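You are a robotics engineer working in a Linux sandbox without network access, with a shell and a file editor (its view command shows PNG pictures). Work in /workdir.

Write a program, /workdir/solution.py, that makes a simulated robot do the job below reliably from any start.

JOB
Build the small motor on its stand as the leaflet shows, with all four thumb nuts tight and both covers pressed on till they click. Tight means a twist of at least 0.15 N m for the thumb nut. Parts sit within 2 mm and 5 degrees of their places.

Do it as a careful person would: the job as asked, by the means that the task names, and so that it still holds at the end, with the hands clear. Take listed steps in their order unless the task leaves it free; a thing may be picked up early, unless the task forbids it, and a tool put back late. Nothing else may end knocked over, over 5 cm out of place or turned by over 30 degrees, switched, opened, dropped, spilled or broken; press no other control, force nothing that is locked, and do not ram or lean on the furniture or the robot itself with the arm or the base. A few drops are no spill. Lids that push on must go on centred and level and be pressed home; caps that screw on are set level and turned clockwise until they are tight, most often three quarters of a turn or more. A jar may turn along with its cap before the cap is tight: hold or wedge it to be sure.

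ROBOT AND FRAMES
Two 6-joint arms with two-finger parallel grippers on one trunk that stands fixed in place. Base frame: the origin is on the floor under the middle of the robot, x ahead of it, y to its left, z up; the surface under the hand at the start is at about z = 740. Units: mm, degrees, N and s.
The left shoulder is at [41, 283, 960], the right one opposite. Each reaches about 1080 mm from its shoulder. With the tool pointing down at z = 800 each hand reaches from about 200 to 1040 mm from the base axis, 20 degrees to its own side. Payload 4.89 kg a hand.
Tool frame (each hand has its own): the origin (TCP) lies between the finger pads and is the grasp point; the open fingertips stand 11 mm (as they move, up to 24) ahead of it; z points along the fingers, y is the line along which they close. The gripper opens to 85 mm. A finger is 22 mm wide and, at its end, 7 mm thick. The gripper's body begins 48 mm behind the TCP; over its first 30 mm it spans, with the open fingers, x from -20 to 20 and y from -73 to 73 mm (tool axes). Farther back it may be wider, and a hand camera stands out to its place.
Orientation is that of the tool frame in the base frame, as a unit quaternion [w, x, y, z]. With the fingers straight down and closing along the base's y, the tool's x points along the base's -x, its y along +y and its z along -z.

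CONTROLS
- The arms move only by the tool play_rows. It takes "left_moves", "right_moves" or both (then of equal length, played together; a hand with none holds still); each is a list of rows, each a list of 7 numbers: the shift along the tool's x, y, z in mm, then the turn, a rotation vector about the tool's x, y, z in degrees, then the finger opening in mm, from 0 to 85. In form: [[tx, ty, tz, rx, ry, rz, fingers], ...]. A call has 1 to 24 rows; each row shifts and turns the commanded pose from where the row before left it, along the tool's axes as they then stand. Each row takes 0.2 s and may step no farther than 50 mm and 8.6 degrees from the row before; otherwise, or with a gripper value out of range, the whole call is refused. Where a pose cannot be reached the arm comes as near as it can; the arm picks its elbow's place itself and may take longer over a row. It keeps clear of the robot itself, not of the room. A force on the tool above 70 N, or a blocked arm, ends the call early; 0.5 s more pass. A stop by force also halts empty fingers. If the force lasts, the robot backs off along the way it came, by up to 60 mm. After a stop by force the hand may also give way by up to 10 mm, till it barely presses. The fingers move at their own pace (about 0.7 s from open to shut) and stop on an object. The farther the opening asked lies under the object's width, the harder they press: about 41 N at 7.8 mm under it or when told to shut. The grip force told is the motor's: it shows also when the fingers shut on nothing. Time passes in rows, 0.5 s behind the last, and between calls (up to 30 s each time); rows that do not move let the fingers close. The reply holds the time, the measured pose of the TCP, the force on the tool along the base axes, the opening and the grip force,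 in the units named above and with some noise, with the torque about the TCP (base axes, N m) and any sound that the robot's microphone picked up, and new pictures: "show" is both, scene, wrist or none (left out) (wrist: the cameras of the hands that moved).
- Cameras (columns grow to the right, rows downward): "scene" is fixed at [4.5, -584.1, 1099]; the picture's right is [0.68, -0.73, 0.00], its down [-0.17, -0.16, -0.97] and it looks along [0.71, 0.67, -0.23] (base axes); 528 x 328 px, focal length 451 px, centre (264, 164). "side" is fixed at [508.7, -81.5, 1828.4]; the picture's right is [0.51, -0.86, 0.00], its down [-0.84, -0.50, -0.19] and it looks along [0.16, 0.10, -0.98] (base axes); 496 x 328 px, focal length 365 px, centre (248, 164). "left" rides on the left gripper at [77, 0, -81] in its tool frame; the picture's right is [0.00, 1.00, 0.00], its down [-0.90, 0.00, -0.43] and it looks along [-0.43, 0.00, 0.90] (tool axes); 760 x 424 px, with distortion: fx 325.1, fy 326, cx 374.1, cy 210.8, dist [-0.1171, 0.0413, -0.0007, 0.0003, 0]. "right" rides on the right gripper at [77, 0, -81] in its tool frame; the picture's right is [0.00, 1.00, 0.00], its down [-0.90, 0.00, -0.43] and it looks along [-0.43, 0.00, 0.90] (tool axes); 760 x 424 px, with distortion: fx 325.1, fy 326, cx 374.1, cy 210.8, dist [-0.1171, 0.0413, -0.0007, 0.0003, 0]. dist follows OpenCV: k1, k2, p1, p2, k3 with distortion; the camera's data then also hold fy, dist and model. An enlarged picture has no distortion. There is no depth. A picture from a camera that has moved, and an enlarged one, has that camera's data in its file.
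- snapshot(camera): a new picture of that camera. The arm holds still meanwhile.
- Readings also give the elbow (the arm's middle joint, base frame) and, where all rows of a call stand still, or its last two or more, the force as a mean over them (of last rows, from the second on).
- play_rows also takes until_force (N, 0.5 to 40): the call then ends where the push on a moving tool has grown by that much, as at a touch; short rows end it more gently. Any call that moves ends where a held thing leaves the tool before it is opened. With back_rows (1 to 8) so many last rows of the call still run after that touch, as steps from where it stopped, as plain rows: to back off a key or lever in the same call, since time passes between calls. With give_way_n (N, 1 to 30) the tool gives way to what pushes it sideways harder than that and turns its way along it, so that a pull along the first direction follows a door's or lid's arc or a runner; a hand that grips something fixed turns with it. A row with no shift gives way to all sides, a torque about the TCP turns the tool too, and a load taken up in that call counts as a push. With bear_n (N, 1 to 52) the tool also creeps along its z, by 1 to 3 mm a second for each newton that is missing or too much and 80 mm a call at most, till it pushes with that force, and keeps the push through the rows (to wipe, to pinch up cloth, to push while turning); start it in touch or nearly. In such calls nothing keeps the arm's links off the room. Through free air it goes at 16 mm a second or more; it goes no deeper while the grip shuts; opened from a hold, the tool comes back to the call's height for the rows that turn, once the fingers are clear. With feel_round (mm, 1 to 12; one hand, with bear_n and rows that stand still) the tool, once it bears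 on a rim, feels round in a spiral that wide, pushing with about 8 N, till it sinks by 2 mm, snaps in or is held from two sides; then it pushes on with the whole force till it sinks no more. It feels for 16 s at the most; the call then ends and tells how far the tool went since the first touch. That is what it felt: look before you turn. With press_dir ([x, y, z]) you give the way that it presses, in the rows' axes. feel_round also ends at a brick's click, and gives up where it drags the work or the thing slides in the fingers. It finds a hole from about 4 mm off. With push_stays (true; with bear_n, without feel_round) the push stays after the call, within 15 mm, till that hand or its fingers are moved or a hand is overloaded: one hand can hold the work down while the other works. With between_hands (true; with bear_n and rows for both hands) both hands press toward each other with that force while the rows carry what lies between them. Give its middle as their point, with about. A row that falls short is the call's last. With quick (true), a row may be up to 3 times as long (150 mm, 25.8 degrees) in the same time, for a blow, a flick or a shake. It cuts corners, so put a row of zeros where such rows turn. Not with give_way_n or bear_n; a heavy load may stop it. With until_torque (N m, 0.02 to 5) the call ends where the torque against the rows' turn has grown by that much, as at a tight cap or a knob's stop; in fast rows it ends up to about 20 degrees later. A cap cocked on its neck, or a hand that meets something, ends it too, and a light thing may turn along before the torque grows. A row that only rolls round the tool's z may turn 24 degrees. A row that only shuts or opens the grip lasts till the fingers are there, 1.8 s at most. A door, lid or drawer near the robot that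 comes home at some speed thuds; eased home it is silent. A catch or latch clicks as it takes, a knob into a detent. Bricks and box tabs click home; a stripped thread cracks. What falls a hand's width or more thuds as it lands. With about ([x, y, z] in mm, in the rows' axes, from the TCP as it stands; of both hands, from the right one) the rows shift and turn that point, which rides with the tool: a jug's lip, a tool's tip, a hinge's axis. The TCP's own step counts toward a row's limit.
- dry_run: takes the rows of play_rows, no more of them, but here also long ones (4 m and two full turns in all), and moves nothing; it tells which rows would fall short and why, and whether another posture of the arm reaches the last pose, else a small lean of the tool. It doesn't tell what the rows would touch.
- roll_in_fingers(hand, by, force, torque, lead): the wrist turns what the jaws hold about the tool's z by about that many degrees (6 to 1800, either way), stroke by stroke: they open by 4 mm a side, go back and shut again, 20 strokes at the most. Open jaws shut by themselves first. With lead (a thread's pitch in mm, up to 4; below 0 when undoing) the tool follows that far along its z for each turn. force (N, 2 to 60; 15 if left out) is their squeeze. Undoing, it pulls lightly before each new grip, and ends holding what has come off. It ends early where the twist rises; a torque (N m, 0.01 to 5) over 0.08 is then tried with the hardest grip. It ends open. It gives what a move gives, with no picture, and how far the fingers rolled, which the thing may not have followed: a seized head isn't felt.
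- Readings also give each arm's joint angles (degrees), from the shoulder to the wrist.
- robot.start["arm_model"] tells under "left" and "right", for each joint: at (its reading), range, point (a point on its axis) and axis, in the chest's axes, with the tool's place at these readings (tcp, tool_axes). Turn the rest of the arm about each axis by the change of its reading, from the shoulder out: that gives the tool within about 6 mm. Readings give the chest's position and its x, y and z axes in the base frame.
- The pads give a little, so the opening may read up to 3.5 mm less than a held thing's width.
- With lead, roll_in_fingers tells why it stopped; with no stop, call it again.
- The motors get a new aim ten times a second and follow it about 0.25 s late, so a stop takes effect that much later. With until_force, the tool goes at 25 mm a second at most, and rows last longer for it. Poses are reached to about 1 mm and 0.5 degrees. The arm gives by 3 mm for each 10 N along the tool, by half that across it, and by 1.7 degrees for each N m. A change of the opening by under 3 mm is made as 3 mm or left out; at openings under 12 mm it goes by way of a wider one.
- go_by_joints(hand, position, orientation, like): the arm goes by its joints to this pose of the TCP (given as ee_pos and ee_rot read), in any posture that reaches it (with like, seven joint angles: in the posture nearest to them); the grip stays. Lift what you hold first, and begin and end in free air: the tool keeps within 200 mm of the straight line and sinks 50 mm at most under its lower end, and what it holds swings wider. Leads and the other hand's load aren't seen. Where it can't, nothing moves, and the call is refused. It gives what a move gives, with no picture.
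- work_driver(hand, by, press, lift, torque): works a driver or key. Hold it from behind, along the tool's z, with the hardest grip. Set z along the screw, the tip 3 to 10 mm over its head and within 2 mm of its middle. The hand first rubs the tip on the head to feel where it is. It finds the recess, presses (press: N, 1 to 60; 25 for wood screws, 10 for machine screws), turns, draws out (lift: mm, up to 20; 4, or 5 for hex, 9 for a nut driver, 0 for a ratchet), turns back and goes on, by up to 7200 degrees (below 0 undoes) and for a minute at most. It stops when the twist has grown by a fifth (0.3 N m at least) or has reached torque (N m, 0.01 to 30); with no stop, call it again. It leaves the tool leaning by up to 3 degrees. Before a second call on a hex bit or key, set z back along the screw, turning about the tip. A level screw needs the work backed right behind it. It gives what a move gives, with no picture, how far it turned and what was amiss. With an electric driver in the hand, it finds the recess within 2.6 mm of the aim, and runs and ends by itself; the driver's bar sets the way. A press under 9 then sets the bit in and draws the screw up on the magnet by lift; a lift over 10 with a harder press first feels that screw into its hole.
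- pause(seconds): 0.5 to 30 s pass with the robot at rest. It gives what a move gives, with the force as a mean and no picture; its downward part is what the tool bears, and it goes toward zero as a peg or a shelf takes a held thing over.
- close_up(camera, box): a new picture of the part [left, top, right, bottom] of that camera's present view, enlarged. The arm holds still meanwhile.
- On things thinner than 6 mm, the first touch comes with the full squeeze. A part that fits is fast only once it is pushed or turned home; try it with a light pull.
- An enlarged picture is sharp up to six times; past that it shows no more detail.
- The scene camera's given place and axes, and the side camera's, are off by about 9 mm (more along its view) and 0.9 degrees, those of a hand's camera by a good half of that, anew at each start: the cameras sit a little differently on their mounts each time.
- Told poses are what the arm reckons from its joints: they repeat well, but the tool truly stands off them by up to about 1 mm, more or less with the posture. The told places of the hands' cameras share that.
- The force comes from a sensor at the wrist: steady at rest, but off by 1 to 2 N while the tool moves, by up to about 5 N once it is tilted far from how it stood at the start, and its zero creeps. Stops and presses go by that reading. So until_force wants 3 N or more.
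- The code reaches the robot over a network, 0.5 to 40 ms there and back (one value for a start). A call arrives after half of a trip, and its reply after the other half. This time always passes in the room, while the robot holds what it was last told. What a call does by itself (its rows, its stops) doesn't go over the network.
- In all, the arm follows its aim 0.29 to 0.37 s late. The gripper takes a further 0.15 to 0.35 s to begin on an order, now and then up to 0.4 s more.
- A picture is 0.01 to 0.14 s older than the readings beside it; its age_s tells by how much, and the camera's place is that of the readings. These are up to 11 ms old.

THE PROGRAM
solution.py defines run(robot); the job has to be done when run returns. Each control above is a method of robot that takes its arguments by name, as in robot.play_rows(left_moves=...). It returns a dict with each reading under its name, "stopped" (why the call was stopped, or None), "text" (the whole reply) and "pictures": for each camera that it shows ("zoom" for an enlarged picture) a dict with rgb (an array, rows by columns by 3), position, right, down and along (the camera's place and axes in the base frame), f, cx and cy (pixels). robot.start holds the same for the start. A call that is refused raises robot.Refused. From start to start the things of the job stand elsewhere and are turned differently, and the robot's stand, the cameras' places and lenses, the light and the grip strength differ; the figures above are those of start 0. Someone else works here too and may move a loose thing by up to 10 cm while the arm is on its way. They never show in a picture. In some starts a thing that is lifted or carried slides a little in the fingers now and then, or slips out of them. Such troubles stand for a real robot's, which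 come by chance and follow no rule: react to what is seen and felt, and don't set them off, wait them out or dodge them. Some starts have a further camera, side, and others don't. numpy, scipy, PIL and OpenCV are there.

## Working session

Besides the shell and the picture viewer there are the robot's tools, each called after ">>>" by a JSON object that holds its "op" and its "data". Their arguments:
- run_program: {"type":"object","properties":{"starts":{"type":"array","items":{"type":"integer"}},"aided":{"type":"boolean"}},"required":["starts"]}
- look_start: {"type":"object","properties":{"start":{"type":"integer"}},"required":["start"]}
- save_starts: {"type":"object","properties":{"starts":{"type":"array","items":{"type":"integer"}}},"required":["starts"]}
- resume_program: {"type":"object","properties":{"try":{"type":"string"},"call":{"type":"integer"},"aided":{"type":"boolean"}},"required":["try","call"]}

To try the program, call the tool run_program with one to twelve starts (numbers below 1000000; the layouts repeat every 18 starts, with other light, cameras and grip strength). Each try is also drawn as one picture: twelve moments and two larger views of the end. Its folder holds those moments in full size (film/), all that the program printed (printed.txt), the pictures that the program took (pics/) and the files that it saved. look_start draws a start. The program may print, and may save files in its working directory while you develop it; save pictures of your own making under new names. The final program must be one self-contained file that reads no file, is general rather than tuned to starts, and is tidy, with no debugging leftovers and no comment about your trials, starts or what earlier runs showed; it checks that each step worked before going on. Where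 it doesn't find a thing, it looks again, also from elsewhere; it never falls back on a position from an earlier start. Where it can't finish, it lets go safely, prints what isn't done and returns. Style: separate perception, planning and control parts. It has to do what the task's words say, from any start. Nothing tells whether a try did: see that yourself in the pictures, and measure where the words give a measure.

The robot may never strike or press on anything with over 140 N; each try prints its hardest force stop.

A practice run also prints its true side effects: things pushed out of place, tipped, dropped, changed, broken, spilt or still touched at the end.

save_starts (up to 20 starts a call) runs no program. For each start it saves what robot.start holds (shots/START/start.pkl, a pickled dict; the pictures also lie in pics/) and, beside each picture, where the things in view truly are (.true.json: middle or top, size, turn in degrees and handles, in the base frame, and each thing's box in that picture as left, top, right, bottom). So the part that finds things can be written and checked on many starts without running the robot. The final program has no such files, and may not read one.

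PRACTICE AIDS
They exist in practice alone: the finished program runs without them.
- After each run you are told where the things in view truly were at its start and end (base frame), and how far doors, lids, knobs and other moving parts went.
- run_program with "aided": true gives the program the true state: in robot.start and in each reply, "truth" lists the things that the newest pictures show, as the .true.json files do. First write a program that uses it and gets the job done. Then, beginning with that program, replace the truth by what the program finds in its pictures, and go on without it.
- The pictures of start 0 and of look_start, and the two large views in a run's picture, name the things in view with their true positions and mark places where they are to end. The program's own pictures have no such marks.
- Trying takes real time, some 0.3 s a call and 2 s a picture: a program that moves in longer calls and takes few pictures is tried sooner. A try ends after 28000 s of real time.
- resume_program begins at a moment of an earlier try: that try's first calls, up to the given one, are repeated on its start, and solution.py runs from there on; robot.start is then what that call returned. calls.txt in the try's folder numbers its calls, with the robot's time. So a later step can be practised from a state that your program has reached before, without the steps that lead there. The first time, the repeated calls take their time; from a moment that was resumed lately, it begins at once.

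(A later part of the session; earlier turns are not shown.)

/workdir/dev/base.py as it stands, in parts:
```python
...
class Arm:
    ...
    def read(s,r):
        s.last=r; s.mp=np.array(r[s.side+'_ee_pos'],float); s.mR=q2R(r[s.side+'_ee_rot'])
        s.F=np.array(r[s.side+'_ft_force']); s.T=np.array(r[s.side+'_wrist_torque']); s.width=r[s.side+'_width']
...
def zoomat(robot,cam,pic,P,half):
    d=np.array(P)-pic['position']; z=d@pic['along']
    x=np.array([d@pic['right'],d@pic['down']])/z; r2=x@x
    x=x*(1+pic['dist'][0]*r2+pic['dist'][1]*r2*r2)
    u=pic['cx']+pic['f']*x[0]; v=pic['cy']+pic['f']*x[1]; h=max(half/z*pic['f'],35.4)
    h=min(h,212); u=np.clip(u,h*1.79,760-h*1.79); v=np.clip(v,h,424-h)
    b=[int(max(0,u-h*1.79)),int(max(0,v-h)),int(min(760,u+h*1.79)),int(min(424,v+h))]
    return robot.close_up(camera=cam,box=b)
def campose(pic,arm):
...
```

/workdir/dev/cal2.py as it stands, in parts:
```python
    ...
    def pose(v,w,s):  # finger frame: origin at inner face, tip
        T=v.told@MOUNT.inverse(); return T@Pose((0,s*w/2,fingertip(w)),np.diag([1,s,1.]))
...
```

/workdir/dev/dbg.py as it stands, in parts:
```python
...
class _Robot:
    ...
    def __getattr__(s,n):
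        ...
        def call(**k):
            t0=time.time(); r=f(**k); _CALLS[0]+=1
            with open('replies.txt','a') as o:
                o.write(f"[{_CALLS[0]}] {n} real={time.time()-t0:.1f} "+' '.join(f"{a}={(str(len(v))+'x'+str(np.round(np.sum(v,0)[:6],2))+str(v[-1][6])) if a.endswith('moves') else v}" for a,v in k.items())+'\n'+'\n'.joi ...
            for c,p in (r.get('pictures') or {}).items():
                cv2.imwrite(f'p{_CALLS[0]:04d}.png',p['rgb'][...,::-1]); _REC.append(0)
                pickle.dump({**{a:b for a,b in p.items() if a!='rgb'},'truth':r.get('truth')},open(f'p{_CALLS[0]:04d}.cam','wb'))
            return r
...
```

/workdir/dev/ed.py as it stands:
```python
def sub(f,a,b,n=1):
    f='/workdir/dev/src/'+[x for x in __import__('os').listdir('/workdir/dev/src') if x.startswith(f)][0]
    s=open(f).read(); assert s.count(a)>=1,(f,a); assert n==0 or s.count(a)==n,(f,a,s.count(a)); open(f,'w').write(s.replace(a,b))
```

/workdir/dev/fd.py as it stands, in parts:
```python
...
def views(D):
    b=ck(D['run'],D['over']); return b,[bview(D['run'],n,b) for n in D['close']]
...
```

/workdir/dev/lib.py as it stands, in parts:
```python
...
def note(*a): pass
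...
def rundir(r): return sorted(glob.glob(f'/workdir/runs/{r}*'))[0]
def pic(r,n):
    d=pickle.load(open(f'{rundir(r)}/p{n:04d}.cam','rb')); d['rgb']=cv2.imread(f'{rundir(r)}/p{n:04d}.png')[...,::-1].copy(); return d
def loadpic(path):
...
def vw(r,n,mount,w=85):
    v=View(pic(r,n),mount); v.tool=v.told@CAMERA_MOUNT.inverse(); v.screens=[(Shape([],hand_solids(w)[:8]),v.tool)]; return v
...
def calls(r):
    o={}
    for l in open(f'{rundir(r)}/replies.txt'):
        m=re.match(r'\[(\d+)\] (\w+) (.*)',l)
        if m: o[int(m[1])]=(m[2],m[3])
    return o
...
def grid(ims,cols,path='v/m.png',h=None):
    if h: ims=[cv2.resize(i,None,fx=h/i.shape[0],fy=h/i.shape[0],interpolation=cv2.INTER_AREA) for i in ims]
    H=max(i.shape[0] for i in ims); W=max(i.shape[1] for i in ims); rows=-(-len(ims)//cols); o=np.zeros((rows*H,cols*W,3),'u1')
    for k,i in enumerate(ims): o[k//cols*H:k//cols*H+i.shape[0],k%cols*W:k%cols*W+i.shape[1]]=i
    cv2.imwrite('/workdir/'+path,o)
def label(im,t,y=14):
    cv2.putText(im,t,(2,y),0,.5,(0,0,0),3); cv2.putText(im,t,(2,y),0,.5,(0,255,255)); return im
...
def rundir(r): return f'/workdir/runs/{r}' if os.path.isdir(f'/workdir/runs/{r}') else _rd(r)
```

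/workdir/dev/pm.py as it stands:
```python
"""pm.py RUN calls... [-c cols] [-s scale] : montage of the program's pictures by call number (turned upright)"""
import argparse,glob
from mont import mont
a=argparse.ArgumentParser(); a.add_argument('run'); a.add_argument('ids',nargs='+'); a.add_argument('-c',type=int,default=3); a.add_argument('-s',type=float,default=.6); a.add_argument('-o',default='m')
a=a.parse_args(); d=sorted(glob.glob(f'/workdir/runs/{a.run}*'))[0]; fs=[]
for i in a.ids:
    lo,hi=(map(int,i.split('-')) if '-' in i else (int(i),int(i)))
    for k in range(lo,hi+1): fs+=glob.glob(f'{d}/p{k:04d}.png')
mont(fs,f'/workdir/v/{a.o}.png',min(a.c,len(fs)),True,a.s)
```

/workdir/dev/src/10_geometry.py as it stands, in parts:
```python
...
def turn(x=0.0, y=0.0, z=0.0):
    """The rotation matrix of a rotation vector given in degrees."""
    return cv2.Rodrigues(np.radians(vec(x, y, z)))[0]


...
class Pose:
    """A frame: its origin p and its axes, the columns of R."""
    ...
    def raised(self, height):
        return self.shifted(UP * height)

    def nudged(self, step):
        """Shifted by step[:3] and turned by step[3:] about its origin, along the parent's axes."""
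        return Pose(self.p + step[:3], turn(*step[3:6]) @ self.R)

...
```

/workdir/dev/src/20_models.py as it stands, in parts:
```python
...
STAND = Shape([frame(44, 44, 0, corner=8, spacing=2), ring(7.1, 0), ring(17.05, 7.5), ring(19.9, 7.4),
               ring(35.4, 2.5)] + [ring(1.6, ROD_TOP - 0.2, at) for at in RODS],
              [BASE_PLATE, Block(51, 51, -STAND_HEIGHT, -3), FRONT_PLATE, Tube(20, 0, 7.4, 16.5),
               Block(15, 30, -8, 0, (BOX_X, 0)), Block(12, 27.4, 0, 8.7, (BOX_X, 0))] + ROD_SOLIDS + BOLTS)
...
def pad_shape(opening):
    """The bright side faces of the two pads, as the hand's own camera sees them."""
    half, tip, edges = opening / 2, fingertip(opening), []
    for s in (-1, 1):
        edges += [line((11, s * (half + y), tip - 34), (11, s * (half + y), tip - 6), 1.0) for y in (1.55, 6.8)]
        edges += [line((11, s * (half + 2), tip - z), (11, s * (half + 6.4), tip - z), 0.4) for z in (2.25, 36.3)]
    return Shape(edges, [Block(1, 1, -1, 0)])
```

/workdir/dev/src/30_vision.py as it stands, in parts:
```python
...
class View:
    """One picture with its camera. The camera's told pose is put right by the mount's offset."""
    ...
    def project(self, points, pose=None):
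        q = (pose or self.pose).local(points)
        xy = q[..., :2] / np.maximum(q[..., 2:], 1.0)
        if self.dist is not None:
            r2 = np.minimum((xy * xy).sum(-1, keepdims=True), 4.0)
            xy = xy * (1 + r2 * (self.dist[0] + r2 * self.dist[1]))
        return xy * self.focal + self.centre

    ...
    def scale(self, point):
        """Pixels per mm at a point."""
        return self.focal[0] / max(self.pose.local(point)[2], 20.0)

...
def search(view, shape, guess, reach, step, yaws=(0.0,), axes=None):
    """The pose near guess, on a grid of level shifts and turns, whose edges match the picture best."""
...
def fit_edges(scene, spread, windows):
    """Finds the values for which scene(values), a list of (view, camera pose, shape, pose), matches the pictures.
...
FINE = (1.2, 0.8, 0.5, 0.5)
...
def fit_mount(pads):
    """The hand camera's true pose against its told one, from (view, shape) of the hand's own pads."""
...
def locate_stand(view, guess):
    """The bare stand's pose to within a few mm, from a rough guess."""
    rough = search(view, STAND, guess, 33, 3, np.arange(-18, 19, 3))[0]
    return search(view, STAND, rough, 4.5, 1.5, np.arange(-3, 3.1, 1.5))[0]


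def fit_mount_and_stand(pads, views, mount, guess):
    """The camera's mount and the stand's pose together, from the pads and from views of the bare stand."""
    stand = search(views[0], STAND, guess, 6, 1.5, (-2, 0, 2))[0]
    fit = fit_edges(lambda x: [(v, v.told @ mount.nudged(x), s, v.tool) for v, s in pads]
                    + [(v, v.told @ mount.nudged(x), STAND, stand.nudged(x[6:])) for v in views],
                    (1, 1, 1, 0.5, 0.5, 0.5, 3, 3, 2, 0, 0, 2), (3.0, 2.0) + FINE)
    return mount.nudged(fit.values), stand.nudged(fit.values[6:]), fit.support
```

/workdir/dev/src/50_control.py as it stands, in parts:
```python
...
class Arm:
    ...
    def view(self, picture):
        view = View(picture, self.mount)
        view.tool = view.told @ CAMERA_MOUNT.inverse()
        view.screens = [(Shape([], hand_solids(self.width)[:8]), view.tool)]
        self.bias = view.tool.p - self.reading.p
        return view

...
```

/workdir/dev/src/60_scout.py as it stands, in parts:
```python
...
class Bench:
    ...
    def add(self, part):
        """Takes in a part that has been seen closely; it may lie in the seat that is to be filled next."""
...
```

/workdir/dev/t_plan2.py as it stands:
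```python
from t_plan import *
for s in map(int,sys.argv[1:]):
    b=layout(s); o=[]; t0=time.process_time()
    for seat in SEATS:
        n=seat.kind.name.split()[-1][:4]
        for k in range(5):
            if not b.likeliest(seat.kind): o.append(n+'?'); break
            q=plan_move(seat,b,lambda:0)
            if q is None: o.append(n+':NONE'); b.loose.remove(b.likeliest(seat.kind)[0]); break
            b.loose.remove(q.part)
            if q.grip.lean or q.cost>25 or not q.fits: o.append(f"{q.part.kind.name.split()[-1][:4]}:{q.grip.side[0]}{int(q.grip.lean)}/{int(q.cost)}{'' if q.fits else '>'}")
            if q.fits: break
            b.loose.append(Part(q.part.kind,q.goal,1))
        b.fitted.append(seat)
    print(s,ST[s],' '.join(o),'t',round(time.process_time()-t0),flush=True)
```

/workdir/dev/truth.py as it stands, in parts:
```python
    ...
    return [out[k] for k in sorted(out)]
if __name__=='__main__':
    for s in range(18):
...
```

```bash
cd /workdir && rm -rf v/* pics/* && cat > /tmp/j.py <<'E'
import glob,cv2,os,re
from multiprocessing import Pool
def f(p):
    im=cv2.imread(p)
    if im is not None: cv2.imwrite(p[:-4]+'.jpg',im,[1,94,cv2.IMWRITE_JPEG_SAMPLING_FACTOR,cv2.IMWRITE_JPEG_SAMPLING_FACTOR_444])
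    os.remove(p)
with Pool(2) as P: P.map(f,glob.glob('runs/*/p[0-9][0-9][0-9][0-9].png'),50)
E
python /tmp/j.py; sed -i 's/p{n:04d}.png/p{n:04d}.jpg/' dev/lib.py; sed -i 's/p{k:04d}.png/p{k:04d}.jpg/' dev/pm.py; sed -i "s/cv2.imwrite(f'p{_CALLS\[0\]:04d}.png',p\['rgb'\]\[...,::-1\])/cv2.imwrite(f'p{_CALLS[0]:04d}.jpg',p['rgb'][...,::-1],[1,94,cv2.IMWRITE_JPEG_SAMPLING_FACTOR,cv2.IMWRITE_JPEG_SAMPLING_FACTOR_444])/" dev/dbg.py; grep -c "jpg" dev/dbg.py dev/lib.py dev/pm.py; du -sh /workdir
python - <<'E'
import glob,pickle
seen=set()
for f in sorted(glob.glob('/workdir/runs/02[12]*/p*.cam')):
    t=pickle.load(open(f,'rb')).get('truth') or []
    for x in t:
        if x['tilt']>150 and x['name'] in('thumb nut','spacer sleeve','ball bearing','finned stator'):
            k=(f.split('/')[3],x['name'],tuple(x['centre']))
            if k not in seen: seen.add(k); print(f[14:],x)
E
```

```text
dev/dbg.py:1
dev/lib.py:1
dev/pm.py:1
628M	/workdir
021_start0/p0219.cam {'name': 'thumb nut', 'centre': [840.0, -23.0, 745.0], 'size': [21.0, 21.0, 10.0], 'yaw': -153.0, 'tilt': 180, 'foot_top_z': [740.0, 750.0]}
021_start10/p0136.cam {'name': 'thumb nut', 'centre': [688.0, -106.0, 746.0], 'size': [21.0, 21.0, 10.0], 'yaw': 21.0, 'tilt': 174, 'foot_top_z': [740.0, 753.0]}
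021_start10/p0158.cam {'name': 'spacer sleeve', 'centre': [675.0, 132.0, 746.0], 'size': [12.0, 12.0, 12.0], 'yaw': 91.0, 'tilt': 180, 'foot_top_z': [740.0, 752.0]}
021_start10/p0179.cam {'name': 'ball bearing', 'centre': [706.0, 229.0, 745.0], 'size': [31.0, 31.0, 10.0], 'yaw': 12.0, 'tilt': 180, 'foot_top_z': [740.0, 750.0]}
021_start11/p0177.cam {'name': 'thumb nut', 'centre': [871.0, -407.0, 745.0], 'size': [21.0, 21.0, 10.0], 'yaw': 44.0, 'tilt': 180, 'foot_top_z': [740.0, 750.0]}
021_start13/p0170.cam {'name': 'thumb nut', 'centre': [789.0, -272.0, 745.0], 'size': [21.0, 21.0, 10.0], 'yaw': 158.0, 'tilt': 180, 'foot_top_z': [740.0, 750.0]}
021_start13/p0191.cam {'name': 'spacer sleeve', 'centre': [637.0, -49.0, 746.0], 'size': [12.0, 12.0, 12.0], 'yaw': -169.0, 'tilt': 180, 'foot_top_z': [740.0, 752.0]}
021_start16/p0172.cam {'name': 'thumb nut', 'centre': [717.0, -221.0, 745.0], 'size': [21.0, 21.0, 10.0], 'yaw': -177.0, 'tilt': 180, 'foot_top_z': [740.0, 750.0]}
021_start17/p0137.cam {'name': 'spacer sleeve', 'centre': [673.0, -101.0, 746.0], 'size': [12.0, 12.0, 12.0], 'yaw': -95.0, 'tilt': 180, 'foot_top_z': [740.0, 752.0]}
021_start17/p0158.cam {'name': 'thumb nut', 'centre': [788.0, -176.0, 745.0], 'size': [21.0, 21.0, 10.0], 'yaw': 55.0, 'tilt': 180, 'foot_top_z': [740.0, 750.0]}
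021_start17/p0221.cam {'name': 'thumb nut', 'centre': [716.0, 123.0, 745.0], 'size': [21.0, 21.0, 10.0], 'yaw': -134.0, 'tilt': 180, 'foot_top_z': [740.0, 750.0]}
021_start5/p0181.cam {'name': 'thumb nut', 'centre': [936.0, -139.0, 5.0], 'size': [21.0, 21.0, 10.0], 'yaw': 171.0, 'tilt': 180, 'foot_top_z': [0.0, 10.0]}
021_start7/p0173.cam {'name': 'spacer sleeve', 'centre': [743.0, -298.0, 746.0], 'size': [12.0, 12.0, 12.0], 'yaw': 128.0, 'tilt': 180, 'foot_top_z': [740.0, 752.0]}
021_start7/p0194.cam {'name': 'thumb nut', 'centre': [689.0, -94.0, 755.0], 'size': [21.0, 21.0, 10.0], 'yaw': 130.0, 'tilt': 180, 'foot_top_z': [750.0, 760.0]}
021_start8/p0172.cam {'name': 'thumb nut', 'centre': [827.0, -182.0, 745.0], 'size': [21.0, 21.0, 10.0], 'yaw': -157.0, 'tilt': 180, 'foot_top_z': [740.0, 750.0]}
021_start8/p0192.cam {'name': 'spacer sleeve', 'centre': [706.0, -246.0, 746.0], 'size': [12.0, 12.0, 12.0], 'yaw': 2.0, 'tilt': 180, 'foot_top_z': [740.0, 752.0]}
021_start8/p0231.cam {'name': 'thumb nut', 'centre': [856.0, -336.0, 745.0], 'size': [21.0, 21.0, 10.0], 'yaw': -117.0, 'tilt': 180, 'foot_top_z': [740.0, 750.0]}
021_start9/p0152.cam {'name': 'spacer sleeve', 'centre': [768.0, -15.0, 746.0], 'size': [12.0, 12.0, 12.0], 'yaw': 56.0, 'tilt': 180, 'foot_top_z': [740.0, 752.0]}
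021_start9/p0205.cam {'name': 'ball bearing', 'centre': [562.0, 335.0, 745.0], 'size': [31.0, 31.0, 10.0], 'yaw': 10.0, 'tilt': 180, 'foot_top_z': [740.0, 750.0]}
021_start9/p0227.cam {'name': 'thumb nut', 'centre': [903.0, -324.0, 745.0], 'size': [21.0, 21.0, 10.0], 'yaw': 14.0, 'tilt': 180, 'foot_top_z': [740.0, 750.0]}
022_start11/p0133.cam {'name': 'thumb nut', 'centre': [751.0, -330.0, 908.0], 'size': [21.0, 21.0, 10.0], 'yaw': -105.0, 'tilt': 151, 'foot_top_z': [897.0, 919.0]}
022_start3/p0172.cam {'name': 'spacer sleeve', 'centre': [662.0, -239.0, 907.0], 'size': [12.0, 12.0, 12.0], 'yaw': 47.0, 'tilt': 158, 'foot_top_z': [898.0, 915.0]}
022_start4/p0136.cam {'name': 'ball bearing', 'centre': [767.0, 298.0, 745.0], 'size': [31.0, 31.0, 10.0], 'yaw': 19.0, 'tilt': 180, 'foot_top_z': [740.0, 750.0]}
022_start7/p0108.cam {'name': 'spacer sleeve', 'centre': [602.0, -127.0, 904.0], 'size': [12.0, 12.0, 12.0], 'yaw': 90.0, 'tilt': 159, 'foot_top_z': [896.0, 912.0]}
022_start7/p0115.cam {'name': 'spacer sleeve', 'centre': [604.0, -129.0, 746.0], 'size': [12.0, 12.0, 12.0], 'yaw': 90.0, 'tilt': 180, 'foot_top_z': [740.0, 752.0]}
```

```bash
cd /workdir && cat > /tmp/a.py <<'E'
import sys; sys.path.insert(0,'/workdir/dev')
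from lib import *
items={0:[],180:[]}
for f in sorted(glob.glob('/workdir/runs/02[12]*/p*.cam')):
    d=pickle.load(open(f,'rb')); t=d.get('truth') or []
    for x in t:
        if x['name']=='thumb nut' and x['tilt'] in (0,180) and 740<x['centre'][2]<760:
            d['rgb']=np.zeros((424,760,3),'u1'); v=View(d,Pose()); c=np.array(x['centre'],float); px=v.project(c); sc=v.scale(c)
            if sc>5 and 90<px[0]<670 and 90<px[1]<330: items[x['tilt']].append((sc,f,px))
ims=[]
for k in (0,180):
    print(k,len(items[k]))
    L=sorted(items[k],key=lambda i:-i[0]); L=L[::max(len(L)//12,1)][:12]
    for sc,f,px in L:
        im=cv2.imread(f[:-3]+'jpg'); r=int(16*sc); M=np.array([[110/r,0,110-px[0]*110/r],[0,110/r,110-px[1]*110/r]])
        ims.append(label(cv2.warpAffine(im,M,(220,220),flags=cv2.INTER_CUBIC)[::-1,::-1].copy(),f'{k} {f[14:-4]}'))
grid(ims,6)
E
python /tmp/a.py
```

```text
0 69
180 24
```

View /workdir/v/m.png

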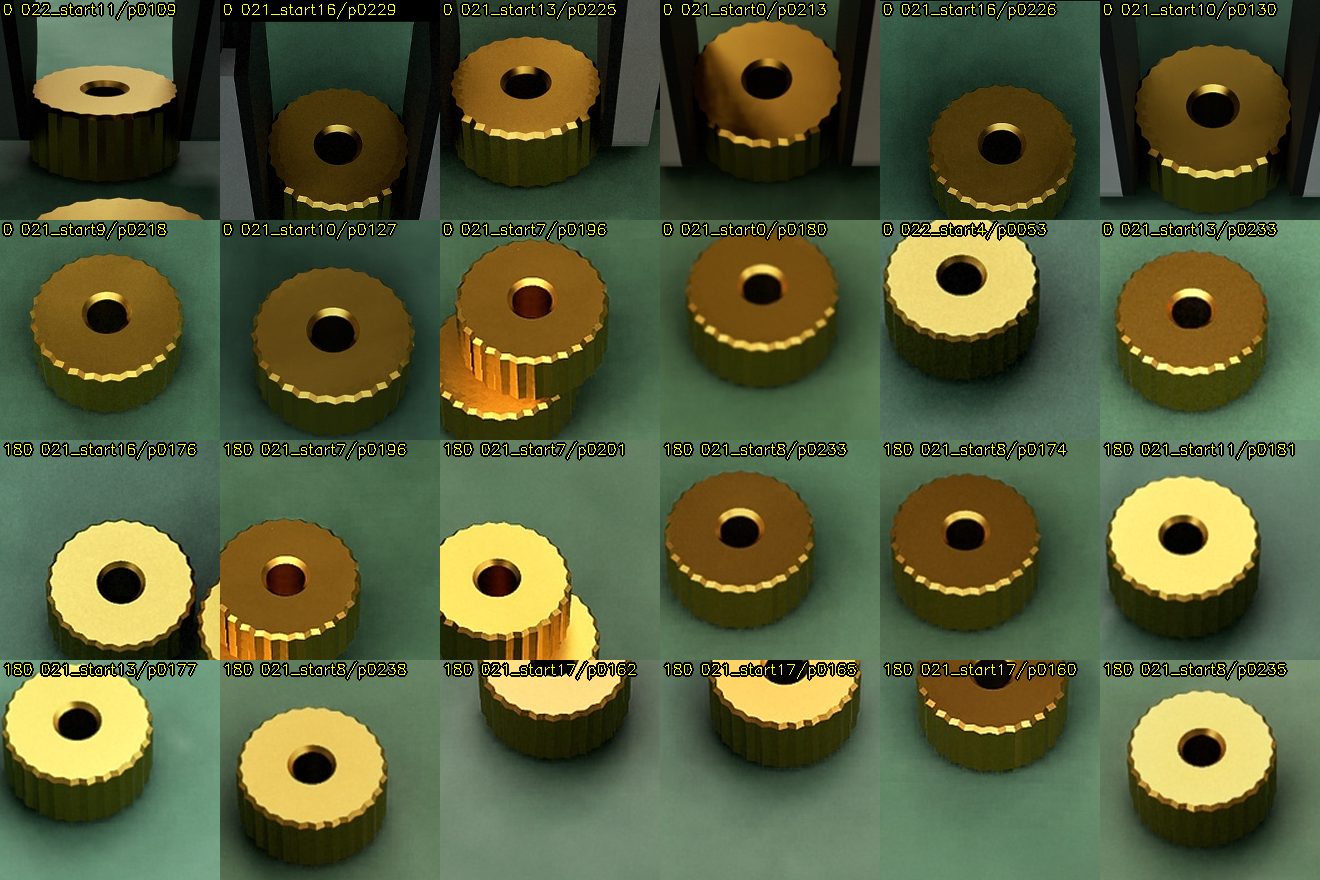

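```bash
cd /workdir/dev && export OMP_NUM_THREADS=1 OPENBLAS_NUM_THREADS=1; (python t_plan2.py 6 & python t_plan2.py 8; wait); grep -E "plan (rotor|rear)" -A8 ../runs/020_start6/log.txt | cut -c1-200 | head -24;  grep -E "plan (rear)" -A22 ../runs/020_start8/log.txt | cut -c1-200 | head -40
```

```text
6 (850, 200) bear:l4/20 roto:l22/16 shie:r36/34> slee:l4/19 slee:l14/25 nut:l4/10 cove:l22/19 t 22
8 (850, 100) bear:l4/22 roto:l22/16 bear:l36/41> shie:r14/17 slee:l4/21 slee:r22/28 nut:r4/10 nut:r14/17 nut:r36/33> whee:r14/19 cove:r14/16 t 28
[190] plan rotor left lean 22.00 width 10.00 <[984.45 276.58 883.83] r[  0. -22.   0.]> <[847.28 199.81 897.23] r[ -0.02 -22.    -0.09]> 16.27
[192]  on bench <[989.04 275.29 738.99] r[0. 0. 0.]> 0.76 492
[194]  on bench <[988.92 275.1  738.99] r[0. 0. 0.]> 0.72 485
[196]  shut 9.50 [1.6 1.7 0.3] [ 0.23 -0.02 -1.19]
[197]  gripped [-0.24  0.62  0.29  0.    0.    0.  ] 0.63 431
[199]  load [-0.1  -0.01  0.14  0.07 -0.1   0.  ] 0.62 431
[200]  motor [ 0.18 -0.08 -0.01  0.    0.   -0.02] 0.79 377
[203]  load [-0.12 -0.05  0.02  0.03  0.09  0.  ] 0.63 430
[204]  motor [ 0.   -0.13 -0.32  0.    0.    0.02] 0.78 373
--
[241] plan rear end shield right lean 36.00 width 41.00 <[992.14   4.88 777.68] r[ 16.52 -33.4   50.84]> <[842.52 199.82 881.67] r[ -0.03 -36.    -0.09]> 32.61
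[244]  on bench <[997.19  11.17 740.69] r[ 0.    0.   52.75]> 0.79 385
[247]  on bench <[997.6   12.31 740.69] r[ 0.    0.   52.55]> 0.43 556
[249]  shut 41.20 [-0.9  0.8  0.4] [ 0.13 -0.11  0.16]
[250]  gripped [-0.12  0.05 -0.66  0.    0.   -0.14] 0.59 416
[252]  load [ 0.14  0.01 -0.13  0.02  0.11 -0.01] 0.62 416
[253]  motor [0.59 0.24 0.03 0.   0.   0.07] 0.81 148
[255]  load [ 0.15 -0.03 -0.09 -0.01  0.17 -0.  ] 0.60 418
[256]  motor [ 0.37  0.02  0.21  0.    0.   -0.08] 0.78 156
[258] plan rear end shield right lean 14.00 width 41.00 <[905.14 -89.52 777.5 ] r[ -0.57 -13.99  -4.64]> <[849.82 101.04 882.01] r[ -0.01 -14.    -0.09]> 17.35
[261]  on bench <[906.57 -89.07 738.2 ] r[ 0.    0.   -4.47]> 0.42 584
[264]  on bench <[906.95 -90.17 738.2 ] r[ 0.    0.   -4.54]> 0.29 526
[264] TROUBLE rear end shield it isn't where it was
[264] CHECKPOINT trouble real 1125.74 cpu 44.28
[267] looked [905.89 -88.82] missing () near ((thumb nut [ 861. -171.] 0.85) (thumb nut [ 779. -115.] 0.86) (spacer sleeve [ 977. -108.] 0.84) (rear end shield [906. -88.] 0.82))
[267] plan rear end shield right lean 14.00 width 41.00 <[904.87 -88.31 777.5 ] r[ -0.56 -13.99  -4.53]> <[849.82 101.04 882.01] r[ -0.01 -14.    -0.09]> 17.35
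[269]  on bench <[907.07 -89.08 738.2 ] r[ 0.    0.   85.51]> 0.30 585
[269] TROUBLE rear end shield it isn't where it was
[269] CHECKPOINT trouble real 1145.36 cpu 46.87
[271] looked [904.5  -88.23] missing () near ((thumb nut [ 861. -171.] 0.85) (thumb nut [ 779. -115.] 0.86) (spacer sleeve [ 977. -109.] 0.84) (rear end shield [906. -89.] 0.83))
[271] plan rear end shield right lean 14.00 width 41.00 <[904.92 -88.53 777.5 ] r[ -0.56 -13.99  -4.57]> <[849.82 101.04 882.01] r[ -0.01 -14.    -0.09]> 17.35
[273]  on bench <[906.28 -89.38 738.2 ] r[ 0.    0.   -4.45]> 0.42 585
[276]  on bench <[906.99 -90.68 738.2 ] r[ 0.    0.   -4.54]> 0.31 527
[278]  shut 41.20 [-0.9 -0.8  3.8] [-0.17  0.09  1.96]
[279]  gripped [-0.34 -0.23 -0.97  0.    0.   -0.09] 0.40 406
[281]  load [ 0.09 -0.09 -0.35  0.24  0.06  0.13] 0.41 401
[282]  motor [ 0.11  0.13  0.63  0.    0.   -0.05] 0.63 231
[284]  load [ 0.1  -0.08 -0.36  0.23  0.07  0.13] 0.43 402
[285]  motor [ 0.2   0.28  0.55  0.    0.   -0.07] 0.77 171
[285] CHECKPOINT over rear end shield real 1222.43 cpu 51.39
[292]  above [ 0.18  0.27 35.12] [-0.3  0.  -1.3]
[293]    stage 29.50 [ 0.48  0.27 30.22] [-0.8 -0.9 -0.3]
[294]    touch 4.00 [ 0.88 -0.03 14.62] [-0.6 -1.2 -1.9]
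[295]    stage 3.00 [ 0.98 -0.23  3.12] [-0.9 -2.4 -0.5]
[296]    touch 6.00 [ 1.08 -0.23 -0.18] [-1.7 -1.1 -0.1]
[299]  motor [0.47 0.33 1.93 0.   0.   0.11] 0.57 728
[300]  seated [-0.25  0.24  0.5 ] -0.07 0.64 507
[300] CHECKPOINT done rear end shield real 1305.41 cpu 52.10
[300] plan spacer sleeve left lean 0.00 width 12.90 <[680.    44.72 767.49] r[0. 0. 0.]> <[885.79 135.99 883.  ] r[ 0.    0.   -0.09]> 17.49
[303]  on bench <[679.98  42.87 739.51] r[0. 0. 0.]> 0.78 144
[306]  on bench <[679.83  43.04 739.51] r[0. 0. 0.]> 0.90 144
[308]  shut 12.80 [-1.   0.5  0.8] [ 0.35 -0.28  0.06]
[309]  gripped [ 0.13  0.06 -0.01  0.    0.    0.  ] 0.76 144
```

```bash
cd /workdir && for r in runs/022_start*; do grep -h " joint " $r/log.txt | sed "s/^/${r:9} /" | cut -c1-170; done; grep -h " joint " runs/020_start8/log.txt; cat dev/src/30_vision.py | sed -n 95,224p; sed -n 1,116p dev/src/35_detect.py
```

```text
start0 [13] joint right <[-1.2  -0.44 -0.03] r[0.25 0.03 0.15]> 0.85 <[750.92  99.85 785.48] r[ 0.    0.   -0.04]>
start0 [26] joint left <[-2.19 -1.66 -3.31] r[ 0.15 -0.31 -0.21]> 0.85 <[750.62 100.42 783.57] r[ 0.    0.   -0.01]>
start1 [13] joint right <[-1.22 -2.61  1.09] r[-0.5  -0.08 -0.1 ]> 0.88 <[749.1   99.78 785.24] r[ 0.    0.   -0.16]>
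start1 [26] joint left <[-7.5  -1.07 -0.33] r[0.35 0.98 0.26]> 0.85 <[749.75  98.7  784.37] r[ 0.   0.  -0.1]>
start10 [13] joint right <[1.4  3.89 6.12] r[-0.23 -0.67 -0.  ]> 0.89 <[700.1   49.28 784.95] r[0.   0.   0.04]>
start10 [26] joint left <[ 0.07  4.41 -1.26] r[-0.25 -0.35  0.14]> 0.84 <[700.07  49.05 783.6 ] r[ 0.    0.   -0.07]>
start11 [13] joint right <[ 0.8   2.48 -0.6 ] r[ 0.01 -0.73 -0.12]> 0.89 <[749.23  49.4  785.74] r[ 0.    0.   -0.08]>
start11 [26] joint left <[-0.24 -6.97 11.17] r[-1.03  0.18 -0.07]> 0.42 <[748.29  51.42 786.73] r[0.   0.   0.13]>
start11 [34] joint left <[-2.1  -4.26 15.73] r[-0.14 -0.08  0.08]> 0.84 <[750.6  49.2 783.8] r[ 0.    0.   -0.07]>
start2 [13] joint right <[ 5.5  -0.25  7.43] r[ 0.02 -0.11  0.23]> 0.83 <[749.8  150.16 784.92] r[ 0.    0.   -0.15]>
start2 [26] joint left <[ 0.03 -4.17  3.06] r[0.12 0.1  0.06]> 0.87 <[750.77 149.46 784.06] r[ 0.    0.   -0.18]>
start3 [13] joint right <[0.23 3.6  3.21] r[-0.16 -0.42 -0.06]> 0.86 <[750.34  50.14 785.54] r[ 0.    0.   -0.12]>
start3 [26] joint left <[-1.52 -4.29  5.64] r[-0.33 -0.51 -0.31]> 0.82 <[751.47  50.34 783.99] r[ 0.    0.   -0.03]>
start4 [16] joint right <[ 0.57 -3.15 -4.62] r[-0.2  -0.51  0.08]> 0.86 <[849.57   1.01 785.82] r[0.   0.   0.06]>
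start4 [29] joint left <[-2.38 -1.11  6.23] r[ 0.52 -0.13  0.04]> 0.87 <[848.84  -1.15 783.36] r[ 0.    0.   -0.07]>
start5 [13] joint right <[-5.19  2.59  6.44] r[ 0.5  -0.22  0.24]> 0.84 <[801.2  100.05 785.51] r[ 0.    0.   -0.17]>
start5 [26] joint left <[-3.1   2.69  2.14] r[0.25 0.18 0.42]> 0.86 <[799.53 100.97 783.98] r[ 0.    0.   -0.03]>
start6 [13] joint right <[-1.62 -1.54 13.05] r[-0.19 -0.09  0.22]> 0.85 <[850.33 198.65 785.04] r[ 0.    0.   -0.11]>
start6 [26] joint left <[ 0.47 -2.52 -2.33] r[-0.2   0.31 -0.4 ]> 0.87 <[851.08 199.97 783.36] r[ 0.    0.   -0.08]>
start7 [13] joint right <[-6.25  1.47 -6.74] r[-0.84 -0.04  0.21]> 0.88 <[750.33 149.54 785.27] r[0.   0.   0.08]>
start7 [26] joint left <[ 2.38  1.29 -7.84] r[-0.39  0.19  0.63]> 0.87 <[751.93 150.76 784.43] r[0.   0.   0.07]>
start8 [13] joint right <[-3.87 -0.68 -6.15] r[-0.03  0.29  0.23]> 0.59 <[849.98 101.41 782.58] r[ 0.    0.   -0.05]>
start8 [21] joint right <[-3.62 -0.87 -6.02] r[-0.15  0.17  0.25]> 0.86 <[850.28 101.15 785.35] r[ 0.    0.   -0.04]>
start8 [34] joint left <[-3.24 -5.77 -0.63] r[-0.17  0.5   0.02]> 0.86 <[850.68 101.56 784.09] r[0.   0.   0.01]>
start9 [13] joint right <[-0.94 -0.24 -2.01] r[-0.43  0.06  0.07]> 0.87 <[799.23  98.55 785.05] r[0.   0.   0.25]>
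start9 [26] joint left <[-1.63 -2.03  2.36] r[ 0.09 -0.78 -0.65]> 0.87 <[801.08  99.58 783.4 ] r[ 0.    0.   -0.05]>
[13] joint right <[-3.83 -0.92 -6.05] r[-0.18  0.27  0.24]> 0.60 <[850.28 101.37 782.6 ] r[ 0.    0.   -0.08]>
[26] joint left <[-2.85 -5.76 -0.61] r[-0.17  0.3   0.07]> 0.86 <[850.74 101.04 783.91] r[ 0.    0.   -0.09]>
    pixels = view.project(np.stack([pose.apply(points) for pose in poses]))

    def step(direction):
        change = read_pixels(image, pixels + direction * sigma) - read_pixels(image, pixels - direction * sigma)
        return np.sqrt(np.einsum("...k,...k", change, change))

    strength = np.maximum(step(normals) - step(normals[:, ::-1] * (1, -1)), 0)
    return (strength / (strength + EDGE_LEVEL) * view.shows(pixels)).mean(1)


def search(view, shape, guess, reach, step, yaws=(0.0,), axes=None):
    """The pose near guess, on a grid of level shifts and turns, whose edges match the picture best."""
    axes = np.eye(3)[:2] if axes is None else axes
    grid = np.arange(-np.ceil(reach / step), np.ceil(reach / step) + 1) * step
    shifts = [vec(a, b) @ axes for a in grid for b in grid if np.hypot(a, b) <= reach + step / 2]
    best = (0.0, guess)
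    for yaw in yaws:
        turned = guess.nudged(vec(0, 0, 0, 0, 0, yaw))
        points, normals = edges_in_view(view, shape, turned)
        if len(points) >= 12:
            poses = [turned.shifted(shift) for shift in shifts]
            scores = edge_scores(view, points, normals, poses, 0.55 * step)
            best = max(best, (scores.max(), poses[scores.argmax()]), key=lambda found: found[0])
    return best[1], best[0]


def nearest_edges(view, pixels, normals, window):
    """Along each normal, the offset in pixels of the likeliest edge within the window, and its weight."""
    sigma = max(window / 5, 0.9)
    spacing = sigma / 2
    count = int(window / spacing) + 3
    offsets = np.arange(-count, count + 1) * spacing
    across = pixels[:, None] + normals[:, None] * offsets[:, None]
    aside = normals[:, None, ::-1] * (1, -1) * max(1.5, sigma)
    profile = sum(read_pixels(view.tones(sigma), across + k * aside) for k in (-1, 0, 1)) / 3
    strength = np.linalg.norm(profile[:, 2:] - profile[:, :-2], axis=2) * 2
    before, middle, after = strength[:, :-2], strength[:, 1:-1], strength[:, 2:]
    offsets = offsets[2:-2]
    merit = middle * (middle >= before) * (middle > after) * np.exp(-0.5 * (offsets / (0.6 * window)) ** 2)
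    rows, k = np.arange(len(pixels)), merit.argmax(1)
    a, b, c = before[rows, k], middle[rows, k], after[rows, k]
    found = offsets[k] + spacing * np.clip(0.5 * (a - c) / np.minimum(a - 2 * b + c, -1e-6), -0.5, 0.5)
    return found, (merit[rows, k] > 0) * b * b / (b * b + EDGE_LEVEL ** 2)


@dataclass
class Fit:
    values: np.ndarray
    support: float  # the share of the visible edges that were found in their place
    count: int
    pose: Pose = None


def fit_edges(scene, spread, windows):
    """Finds the values for which scene(values), a list of (view, camera pose, shape, pose), matches the pictures.

    spread is how far each value may be expected from zero; windows are the search widths in mm.
    """
    spread = np.asarray(spread, float)
    values, free = np.zeros(len(spread)), np.flatnonzero(spread)
    support, count = 0.0, 0
    for window in windows:
        matches = []
        for view, camera, shape, pose in scene(values):
            view.pose = camera
            points, normals = edges_in_view(view, shape, pose)
            if len(points) == 0:
                return Fit(values, 0.0, 0)
            pixels, scale = view.project(pose.apply(points)), view.scale(pose.p)
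            offsets, weights = nearest_edges(view, pixels, normals, max(window * scale, 2.0))
            matches.append((points, normals, pixels + normals * offsets[:, None], weights, scale))

        def misses(x):
            return np.concatenate([((view.project(pose.apply(points), camera) - found) * normals).sum(1) / scale
                                   for (view, camera, _, pose), (points, normals, found, _, scale)
                                   in zip(scene(x), matches)])

        weights = np.concatenate([m[3] for m in matches])
        grain = np.concatenate([np.full(len(m[0]), max(window / 4, 0.45 / m[4])) for m in matches])
        miss = misses(values)
        slope = np.column_stack([(misses(values + 0.01 * np.eye(len(values))[k]) - miss) * 100 for k in free])
        change = np.zeros(len(free))
        for _ in range(5):
            w = weights / (1 + ((miss + slope @ change) / grain) ** 2) / (3 * grain) ** 2
            change = -np.linalg.solve((slope.T * w) @ slope + np.diag(spread[free] ** -2),
                                      slope.T @ (w * miss) + values[free] / spread[free] ** 2)
        values[free] += change
        support = float(np.mean((weights > 0.25) & (np.abs(miss + slope @ change) < 2 * grain)))
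        count = len(miss)
    for view, camera, _, _ in scene(values):
        view.pose = camera
    return Fit(values, support, count)


FINE = (1.2, 0.8, 0.5, 0.5)


def fit_pose(views, shape, guess, spread, windows=FINE):
    """Refines a pose; spread gives the doubt in x, y, z and in the turns about them (0 holds one fixed)."""
    fit = fit_edges(lambda x: [(v, v.pose, shape, guess.nudged(x)) for v in views], spread, windows)
    fit.pose = guess.nudged(fit.values)
    return fit


def fit_mount(pads):
    """The hand camera's true pose against its told one, from (view, shape) of the hand's own pads."""
    view, shape = pads[0]
    view.pose = view.told
    found = [search(view, shape, view.tool.shifted(view.pose.R[:, 2] * depth), 10, 0.8, axes=view.pose.R.T[:2])
             for depth in np.arange(-12, 12.1, 1.5)]
    rough = Pose(view.pose.R.T @ (view.tool.p - max(found, key=lambda f: f[1])[0].p))
    fit = fit_edges(lambda x: [(v, v.told @ rough.nudged(x), s, v.tool) for v, s in pads],
                    (2, 2, 2, 0.6, 0.6, 0.6), FINE)
    note("pads", rough.nudged(fit.values), fit.support)
    return rough.nudged(fit.values)


def locate_stand(view, guess):
    """The bare stand's pose to within a few mm, from a rough guess."""
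    rough = search(view, STAND, guess, 33, 3, np.arange(-18, 19, 3))[0]
    return search(view, STAND, rough, 4.5, 1.5, np.arange(-3, 3.1, 1.5))[0]


def fit_mount_and_stand(pads, views, mount, guess):
    """The camera's mount and the stand's pose together, from the pads and from views of the bare stand."""
    stand = search(views[0], STAND, guess, 6, 1.5, (-2, 0, 2))[0]
    fit = fit_edges(lambda x: [(v, v.told @ mount.nudged(x), s, v.tool) for v, s in pads]
                    + [(v, v.told @ mount.nudged(x), STAND, stand.nudged(x[6:])) for v in views],
                    (1, 1, 1, 0.5, 0.5, 0.5, 3, 3, 2, 0, 0, 2), (3.0, 2.0) + FINE)
    return mount.nudged(fit.values), stand.nudged(fit.values[6:]), fit.support

# =================================================================================================
# Perception: finding things in wide pictures by their colours
# =================================================================================================

def colour_offsets(view):
    """Each pixel's red, blue and brightness against the green bench top, as logarithms."""
    rgb = cv2.GaussianBlur(view.rgb.astype(np.float32), (0, 0), 0.8) + 5
    log = np.log(rgb)
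    red, blue, light = log[..., 0] - log[..., 1], log[..., 2] - log[..., 1], np.log(rgb.mean(2))
    bench = (red < -0.15) & (blue < -0.05) & (red + blue < -0.4) & (rgb[..., 1] > 45)
    if bench.sum() < 200:
        return red + 0.42, blue + 0.35, light - np.log(100.0)
    return [channel - np.median(channel[bench]) for channel in (red, blue, light)]


def colour_map(view):
    """Sorts the pixels into the colours of the parts; what the view's screens cover is unknown."""
    red, blue, light = colour_offsets(view)
    glare = view.rgb[..., 0] > 222
    colours = np.full(red.shape, MAT, np.uint8)
    colours[((red + blue > 0.42) & (red > 0.17)) | glare] = GREY
    colours[(red < -0.17) & (blue < 0.1) & (red + blue < -0.25)] = GREEN
    colours[(light < -1.25) | ((light < -0.62) & (red + blue > 0.36))] = BLACK
    colours[((red > 0.36) & (red - blue > 0.62) & (light > -1.2)) | (glare & (red - blue > 0.3))] = GOLD
    colours[(red > 0.85) & (red + 1.2 * blue > 0.75) & (light > -1.2)] = RED
    colours[(blue > 0.6) & (blue - red > 0.6)] = BLUE
    for shape, pose in view.screens:
        for solid in shape.solids:
            paint(colours, view, pose.apply(solid.hull()), UNKNOWN)
    return colours


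def paint(image, view, points, value, rim=2):
    """Fills the outline of a convex body, given by points of its hull."""
    depth = view.pose.local(points)[:, 2]
    if (depth > 20).sum() >= 3:
        pixels = np.clip(view.project(points[depth > 20]), -4000, 4000)
        hull = cv2.convexHull(np.round(pixels).astype(np.int32))
        cv2.fillConvexPoly(image, hull, value)
        cv2.polylines(image, [hull], True, value, 2 * rim)


def colours_at(view, colours, points):
    pixels = view.project(points)
    index = np.clip(np.round(pixels).astype(int), 0, (colours.shape[1] - 1, colours.shape[0] - 1))
    return np.where(view.shows(pixels, 0), colours[index[..., 1], index[..., 0]], UNKNOWN)


def match_patches(view, colours, patches, shape, guess, reach, step, yaws=(0.0,)):
    """The pose near guess at which the patches show their colours best: (score, pose); 0 if none will do."""
    grid = np.arange(-reach, reach + step / 2, step)
    shifts = np.array([(a, b, 0) for a in grid for b in grid])
    best = (0.0, guess)
    for yaw in yaws:
        pose = guess.nudged(vec(0, 0, 0, 0, 0, yaw))
        total, allowed = np.zeros(len(shifts)), np.ones(len(shifts), bool)
        for points, wanted, least in patches:
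            points = pose.apply(points)
            if shape is not None:
                points = points[unhidden(view, points, [(shape, pose)], -0.4)]
            found = colours_at(view, colours, points + shifts[:, None])
            known = (found != UNKNOWN).sum(1)
            share = np.isin(found, wanted).sum(1) / np.maximum(known, 1)
            seen = known >= max(1, 0.4 * len(points))
            allowed &= (seen & (share >= least)) | (least == 0)
            total += np.where(seen, share, 0.7)
        scores = total * allowed / len(patches)
        top = scores >= scores.max() - 0.004
        if scores.max() > best[0]:
            best = (float(scores.max()), pose.shifted(shifts[top].mean(0)))
    return best


CELL = 2.0
BENCH_GRID = np.stack(np.meshgrid(np.arange(300.0, 1250.0, CELL), np.arange(-800.0, 900.0, CELL), 0.0,
                                  indexing="ij"), -1)[:, :, 0]


def grid_in_view(view):
    """The part of the bench's grid that the view may show."""
    shown = np.zeros(BENCH_GRID[::10, ::10].shape[:2], bool)
    for z in (TABLE_Z, TABLE_Z + 90):
        points = BENCH_GRID[::10, ::10] + UP * z
        shown |= view.shows(view.project(points), -20) & (view.pose.local(points)[..., 2] > 20)
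    rows, columns = np.nonzero(shown) if shown.any() else ([0], [0])
    return BENCH_GRID[10 * min(rows):10 * max(rows) + 10, 10 * min(columns):10 * max(columns) + 10]


def bench_top(colours):
    """Marks the convex outline of the bench top in a picture."""
    bare = cv2.morphologyEx((colours == MAT).astype(np.uint8), cv2.MORPH_OPEN, np.ones((9, 9)))
    _, labels, stats, _ = cv2.connectedComponentsWithStats(bare)
    large = 1 + np.flatnonzero(stats[1:, cv2.CC_STAT_AREA] > 0.03 * bare.size)
    points, top = cv2.findNonZero(np.isin(labels, large).astype(np.uint8)), np.zeros_like(bare)
    return top if points is None else cv2.fillConvexPoly(top, cv2.convexHull(points), 1)


def seeds(view, colours, patches, foot, limit=12):
    """Places on the bench at which a thing's level patches, taken as rings, show their colours."""
    grid, shares = grid_in_view(view), []
    for points, wanted, least in patches:
        radii = np.hypot(points[:, 0], points[:, 1])
        if least and np.ptp(points[:, 2]) < 1 and np.abs(points[:, :2].mean(0)).max() < 3:
            inner, outer = np.percentile(radii, (100, 100) if wanted == (MAT,) else (0, 60))
            size = int(outer / CELL) + 2
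            distance = CELL * np.hypot(*np.mgrid[-size:size + 1, -size:size + 1])
            kernel = ((distance >= inner - 1) & (distance <= outer + 1)).astype(np.float32)
            found = colours_at(view, colours, grid + UP * (foot + points[0, 2]))
            shares.append(cv2.filter2D(np.isin(found, wanted).astype(np.float32), -1, kernel / kernel.sum()))
    size = int(np.abs(patches[0][0][:, :2]).max() / CELL) + 2
    merit = cv2.GaussianBlur(shares[0] + np.mean(shares, 0), (0, 0), 0.6 + size / 8)
    peaks = (merit == cv2.dilate(merit, np.ones((size + 3, size + 3)))) & (shares[0] > 0.6 * patches[0][2])
    peaks &= ndimage.binary_erosion(colours_at(view, bench_top(colours), grid + UP * TABLE_Z) == 1, iterations=2)
    return grid[peaks][np.argsort(-merit[peaks])[:limit]] + UP * foot
```

```bash
cd /workdir && python - <<'E'
import sys; sys.path.insert(0,'dev')
from ed import sub
sub('30','''view.pose.R[:, 2] * depth), 10, 0.8, axes=view.pose.R.T[:2])
             for depth in np.arange(-12, 12.1, 1.5)]''','''view.pose.R[:, 2] * depth), 13, 0.8, axes=view.pose.R.T[:2])
             for depth in np.arange(-24, 27.1, 1.5)]''')
sub('30','''    stand = search(views[0], STAND, guess, 6, 1.5, (-2, 0, 2))[0]
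    fit = fit_edges(lambda x: [(v, v.told @ mount.nudged(x), s, v.tool) for v, s in pads]
                    + [(v, v.told @ mount.nudged(x), STAND, stand.nudged(x[6:])) for v in views],
                    (1, 1, 1, 0.5, 0.5, 0.5, 3, 3, 2, 0, 0, 2), (3.0, 2.0) + FINE)
    return mount.nudged(fit.values), stand.nudged(fit.values[6:]), fit.support
''','''    found = []
    for height in (0.0, 2.5, -2.5):
        views[0].pose = views[0].told @ mount
        stand = search(views[0], STAND, guess.raised(height), 6, 1.5, (-2, 0, 2))[0]
        fit = fit_edges(lambda x: [(v, v.told @ mount.nudged(x), s, v.tool) for v, s in pads]
                        + [(v, v.told @ mount.nudged(x), STAND, stand.nudged(x[6:])) for v in views],
                        (1, 1, 1, 0.5, 0.5, 0.5, 3, 3, 2, 0, 0, 2), (3.0, 2.0) + FINE)
        found.append((fit.support, mount.nudged(fit.values), stand.nudged(fit.values[6:])))
        note("  calibration", *found[-1])
    return max(found, key=lambda f: f[0])
''')
E
cat > dev/t_cal.py <<'E'
from lib import *
import lib,time
from multiprocessing import Pool
def one(r):
    out=[]; C=calls(r); L=open(rundir(r)+'/log.txt').read(); R=open(rundir(r)+'/replies.txt').read()
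    g=re.search(r'stand \S+ <\[(.*?)\] r\[(.*?)\]>',L); guess=Pose(np.array(g[1].split(),float),turn(*np.array(g[2].split(),float)))
    for m in re.finditer(r'\[(\d+)\] joint (\w+) <.*?> (\S+) <\[(.*?)\] r\[(.*?)\]>',L):
        n=int(m[1]); side=m[2]; cu=[k for k in sorted(C) if k<=n and C[k][0]=='close_up'][-5:]
        def width(k): return float(re.findall(side+r'_width: (\S+)',R[:R.index(f'[{k}] close_up')])[-1])
        pads=[]
        for k in cu[:2]:
            v=vw(r,k,Pose()); v.screens=[]; pads.append((v,pad_shape(width(k))))
        t0=time.process_time(); mount=fit_mount(pads); vs=[vw(r,k,mount) for k in cu[2:]]
        rows=[]; lib.__dict__['note']=lambda *a: rows.append(f'{a[1]:.2f}@{a[3].p[2]:.1f}') if 'calib' in a[0] else 0
        s,mo,st=fit_mount_and_stand(pads,vs[1:],mount,locate_stand(vs[0],guess))
        out.append(f'{r} {side[0]} was {m[3]}@{m[4].split()[2]} now {" ".join(rows)} mount {mo.p} t{time.process_time()-t0:.0f}')
        guess=Pose((*st.p[:2],784.4),st.R)
    return '\n'.join(out)
if __name__=='__main__':
    with Pool(2) as P:
        for o in P.imap(one,sys.argv[1:]): print(o,flush=True)
E
export OMP_NUM_THREADS=1 OPENBLAS_NUM_THREADS=1; cd dev; python t_cal.py 020_start8 022_start8 021_start8 022_start11 021_start11 022_start6 020_start12 020_start14 020_start15 020_start16 021_start13 021_start17
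```

```text
020_start8 r was 0.60@782.6 now 0.60@782.6 0.84@785.4 0.59@782.6 mount [-3.65 -0.96 -6.01] t5
020_start8 l was 0.86@783.91 now 0.86@783.9 0.86@783.9 0.86@783.9 mount [-2.84 -5.76 -0.62] t4
022_start8 r was 0.59@782.58 now 0.59@782.6 0.85@785.4 0.56@782.6 mount [-3.73 -0.83 -6.16] t4
022_start8 r was 0.86@785.35 now 0.60@782.7 0.85@785.4 0.58@782.6 mount [-3.63 -0.87 -6.02] t5
022_start8 l was 0.86@784.09 now 0.87@784.1 0.86@784.1 0.87@784.1 mount [-3.23 -5.77 -0.62] t5
021_start8 r was 0.84@785.29 now 0.85@785.3 0.85@785.3 0.84@785.3 mount [-3.5  -0.87 -6.14] t4
021_start8 l was 0.86@783.9 now 0.86@783.9 0.86@783.9 0.86@783.9 mount [-3.06 -5.63 -0.68] t4
022_start11 r was 0.89@785.74 now 0.89@785.7 0.89@785.8 0.89@785.7 mount [ 0.8   2.48 -0.6 ] t5
022_start11 l was 0.42@786.73 now 0.85@783.7 0.85@783.8 0.85@783.7 mount [-2.14 -4.25 15.69] t4
022_start11 l was 0.84@783.8 now 0.84@783.7 0.73@783.6 0.81@783.4 mount [-2.23 -4.23 15.86] t5
021_start11 r was 0.89@785.7 now 0.88@785.7 0.88@785.7 0.88@785.7 mount [ 0.91  2.5  -0.6 ] t5
021_start11 l was 0.85@783.83 now 0.85@783.7 0.85@783.8 0.85@783.7 mount [-2.17 -4.25 15.71] t5
022_start6 r was 0.85@785.04 now 0.85@785.0 0.85@785.1 0.85@785.0 mount [-1.61 -1.53 13.06] t6
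022_start6 l was 0.87@783.36 now 0.87@783.4 0.86@783.4 0.87@783.3 mount [ 0.48 -2.52 -2.33] t4
020_start12 r was 0.76@784.67 now 0.73@784.6 0.89@785.0 0.89@784.9 mount [ 1.91  3.8  -1.25] t5
020_start12 l was 0.85@784.33 now 0.85@784.3 0.86@784.4 0.85@784.3 mount [3.04 2.94 0.3 ] t5
020_start14 r was 0.85@785.95 now 0.85@786.0 0.84@786.0 0.85@785.9 mount [ 7.63  4.36 -1.08] t5
020_start14 l was 0.87@784.1 now 0.87@784.1 0.87@784.1 0.87@784.1 mount [-0.84  0.73  2.68] t4
020_start15 r was 0.87@784.91 now 0.87@784.9 0.86@784.9 0.87@784.9 mount [ 3.13 -2.37 -1.09] t4
020_start15 l was 0.85@783.33 now 0.85@783.3 0.84@783.4 0.85@783.3 mount [-0.04  5.9   9.42] t4
020_start16 r was 0.86@784.09 now 0.87@784.1 0.86@784.1 0.87@784.1 mount [ 0.9   5.84 -6.42] t4
020_start16 l was 0.88@783.71 now 0.88@783.7 0.88@783.7 0.88@783.7 mount [2.97 4.39 7.38] t4
021_start13 r was 0.89@785.08 now 0.88@785.1 0.88@785.1 0.88@785.0 mount [-3.95 -3.53 -6.22] t4
021_start13 l was 0.85@783.92 now 0.85@783.9 0.85@783.9 0.85@783.9 mount [-4.75  0.94  2.96] t5
021_start17 r was 0.86@785.06 now 0.86@785.1 0.86@785.1 0.86@785.0 mount [ 1.1  -8.78 -2.76] t4
021_start17 l was 0.86@784.28 now 0.85@784.3 0.85@784.3 0.85@784.3 mount [ 2.7   1.95 -3.83] t4
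```

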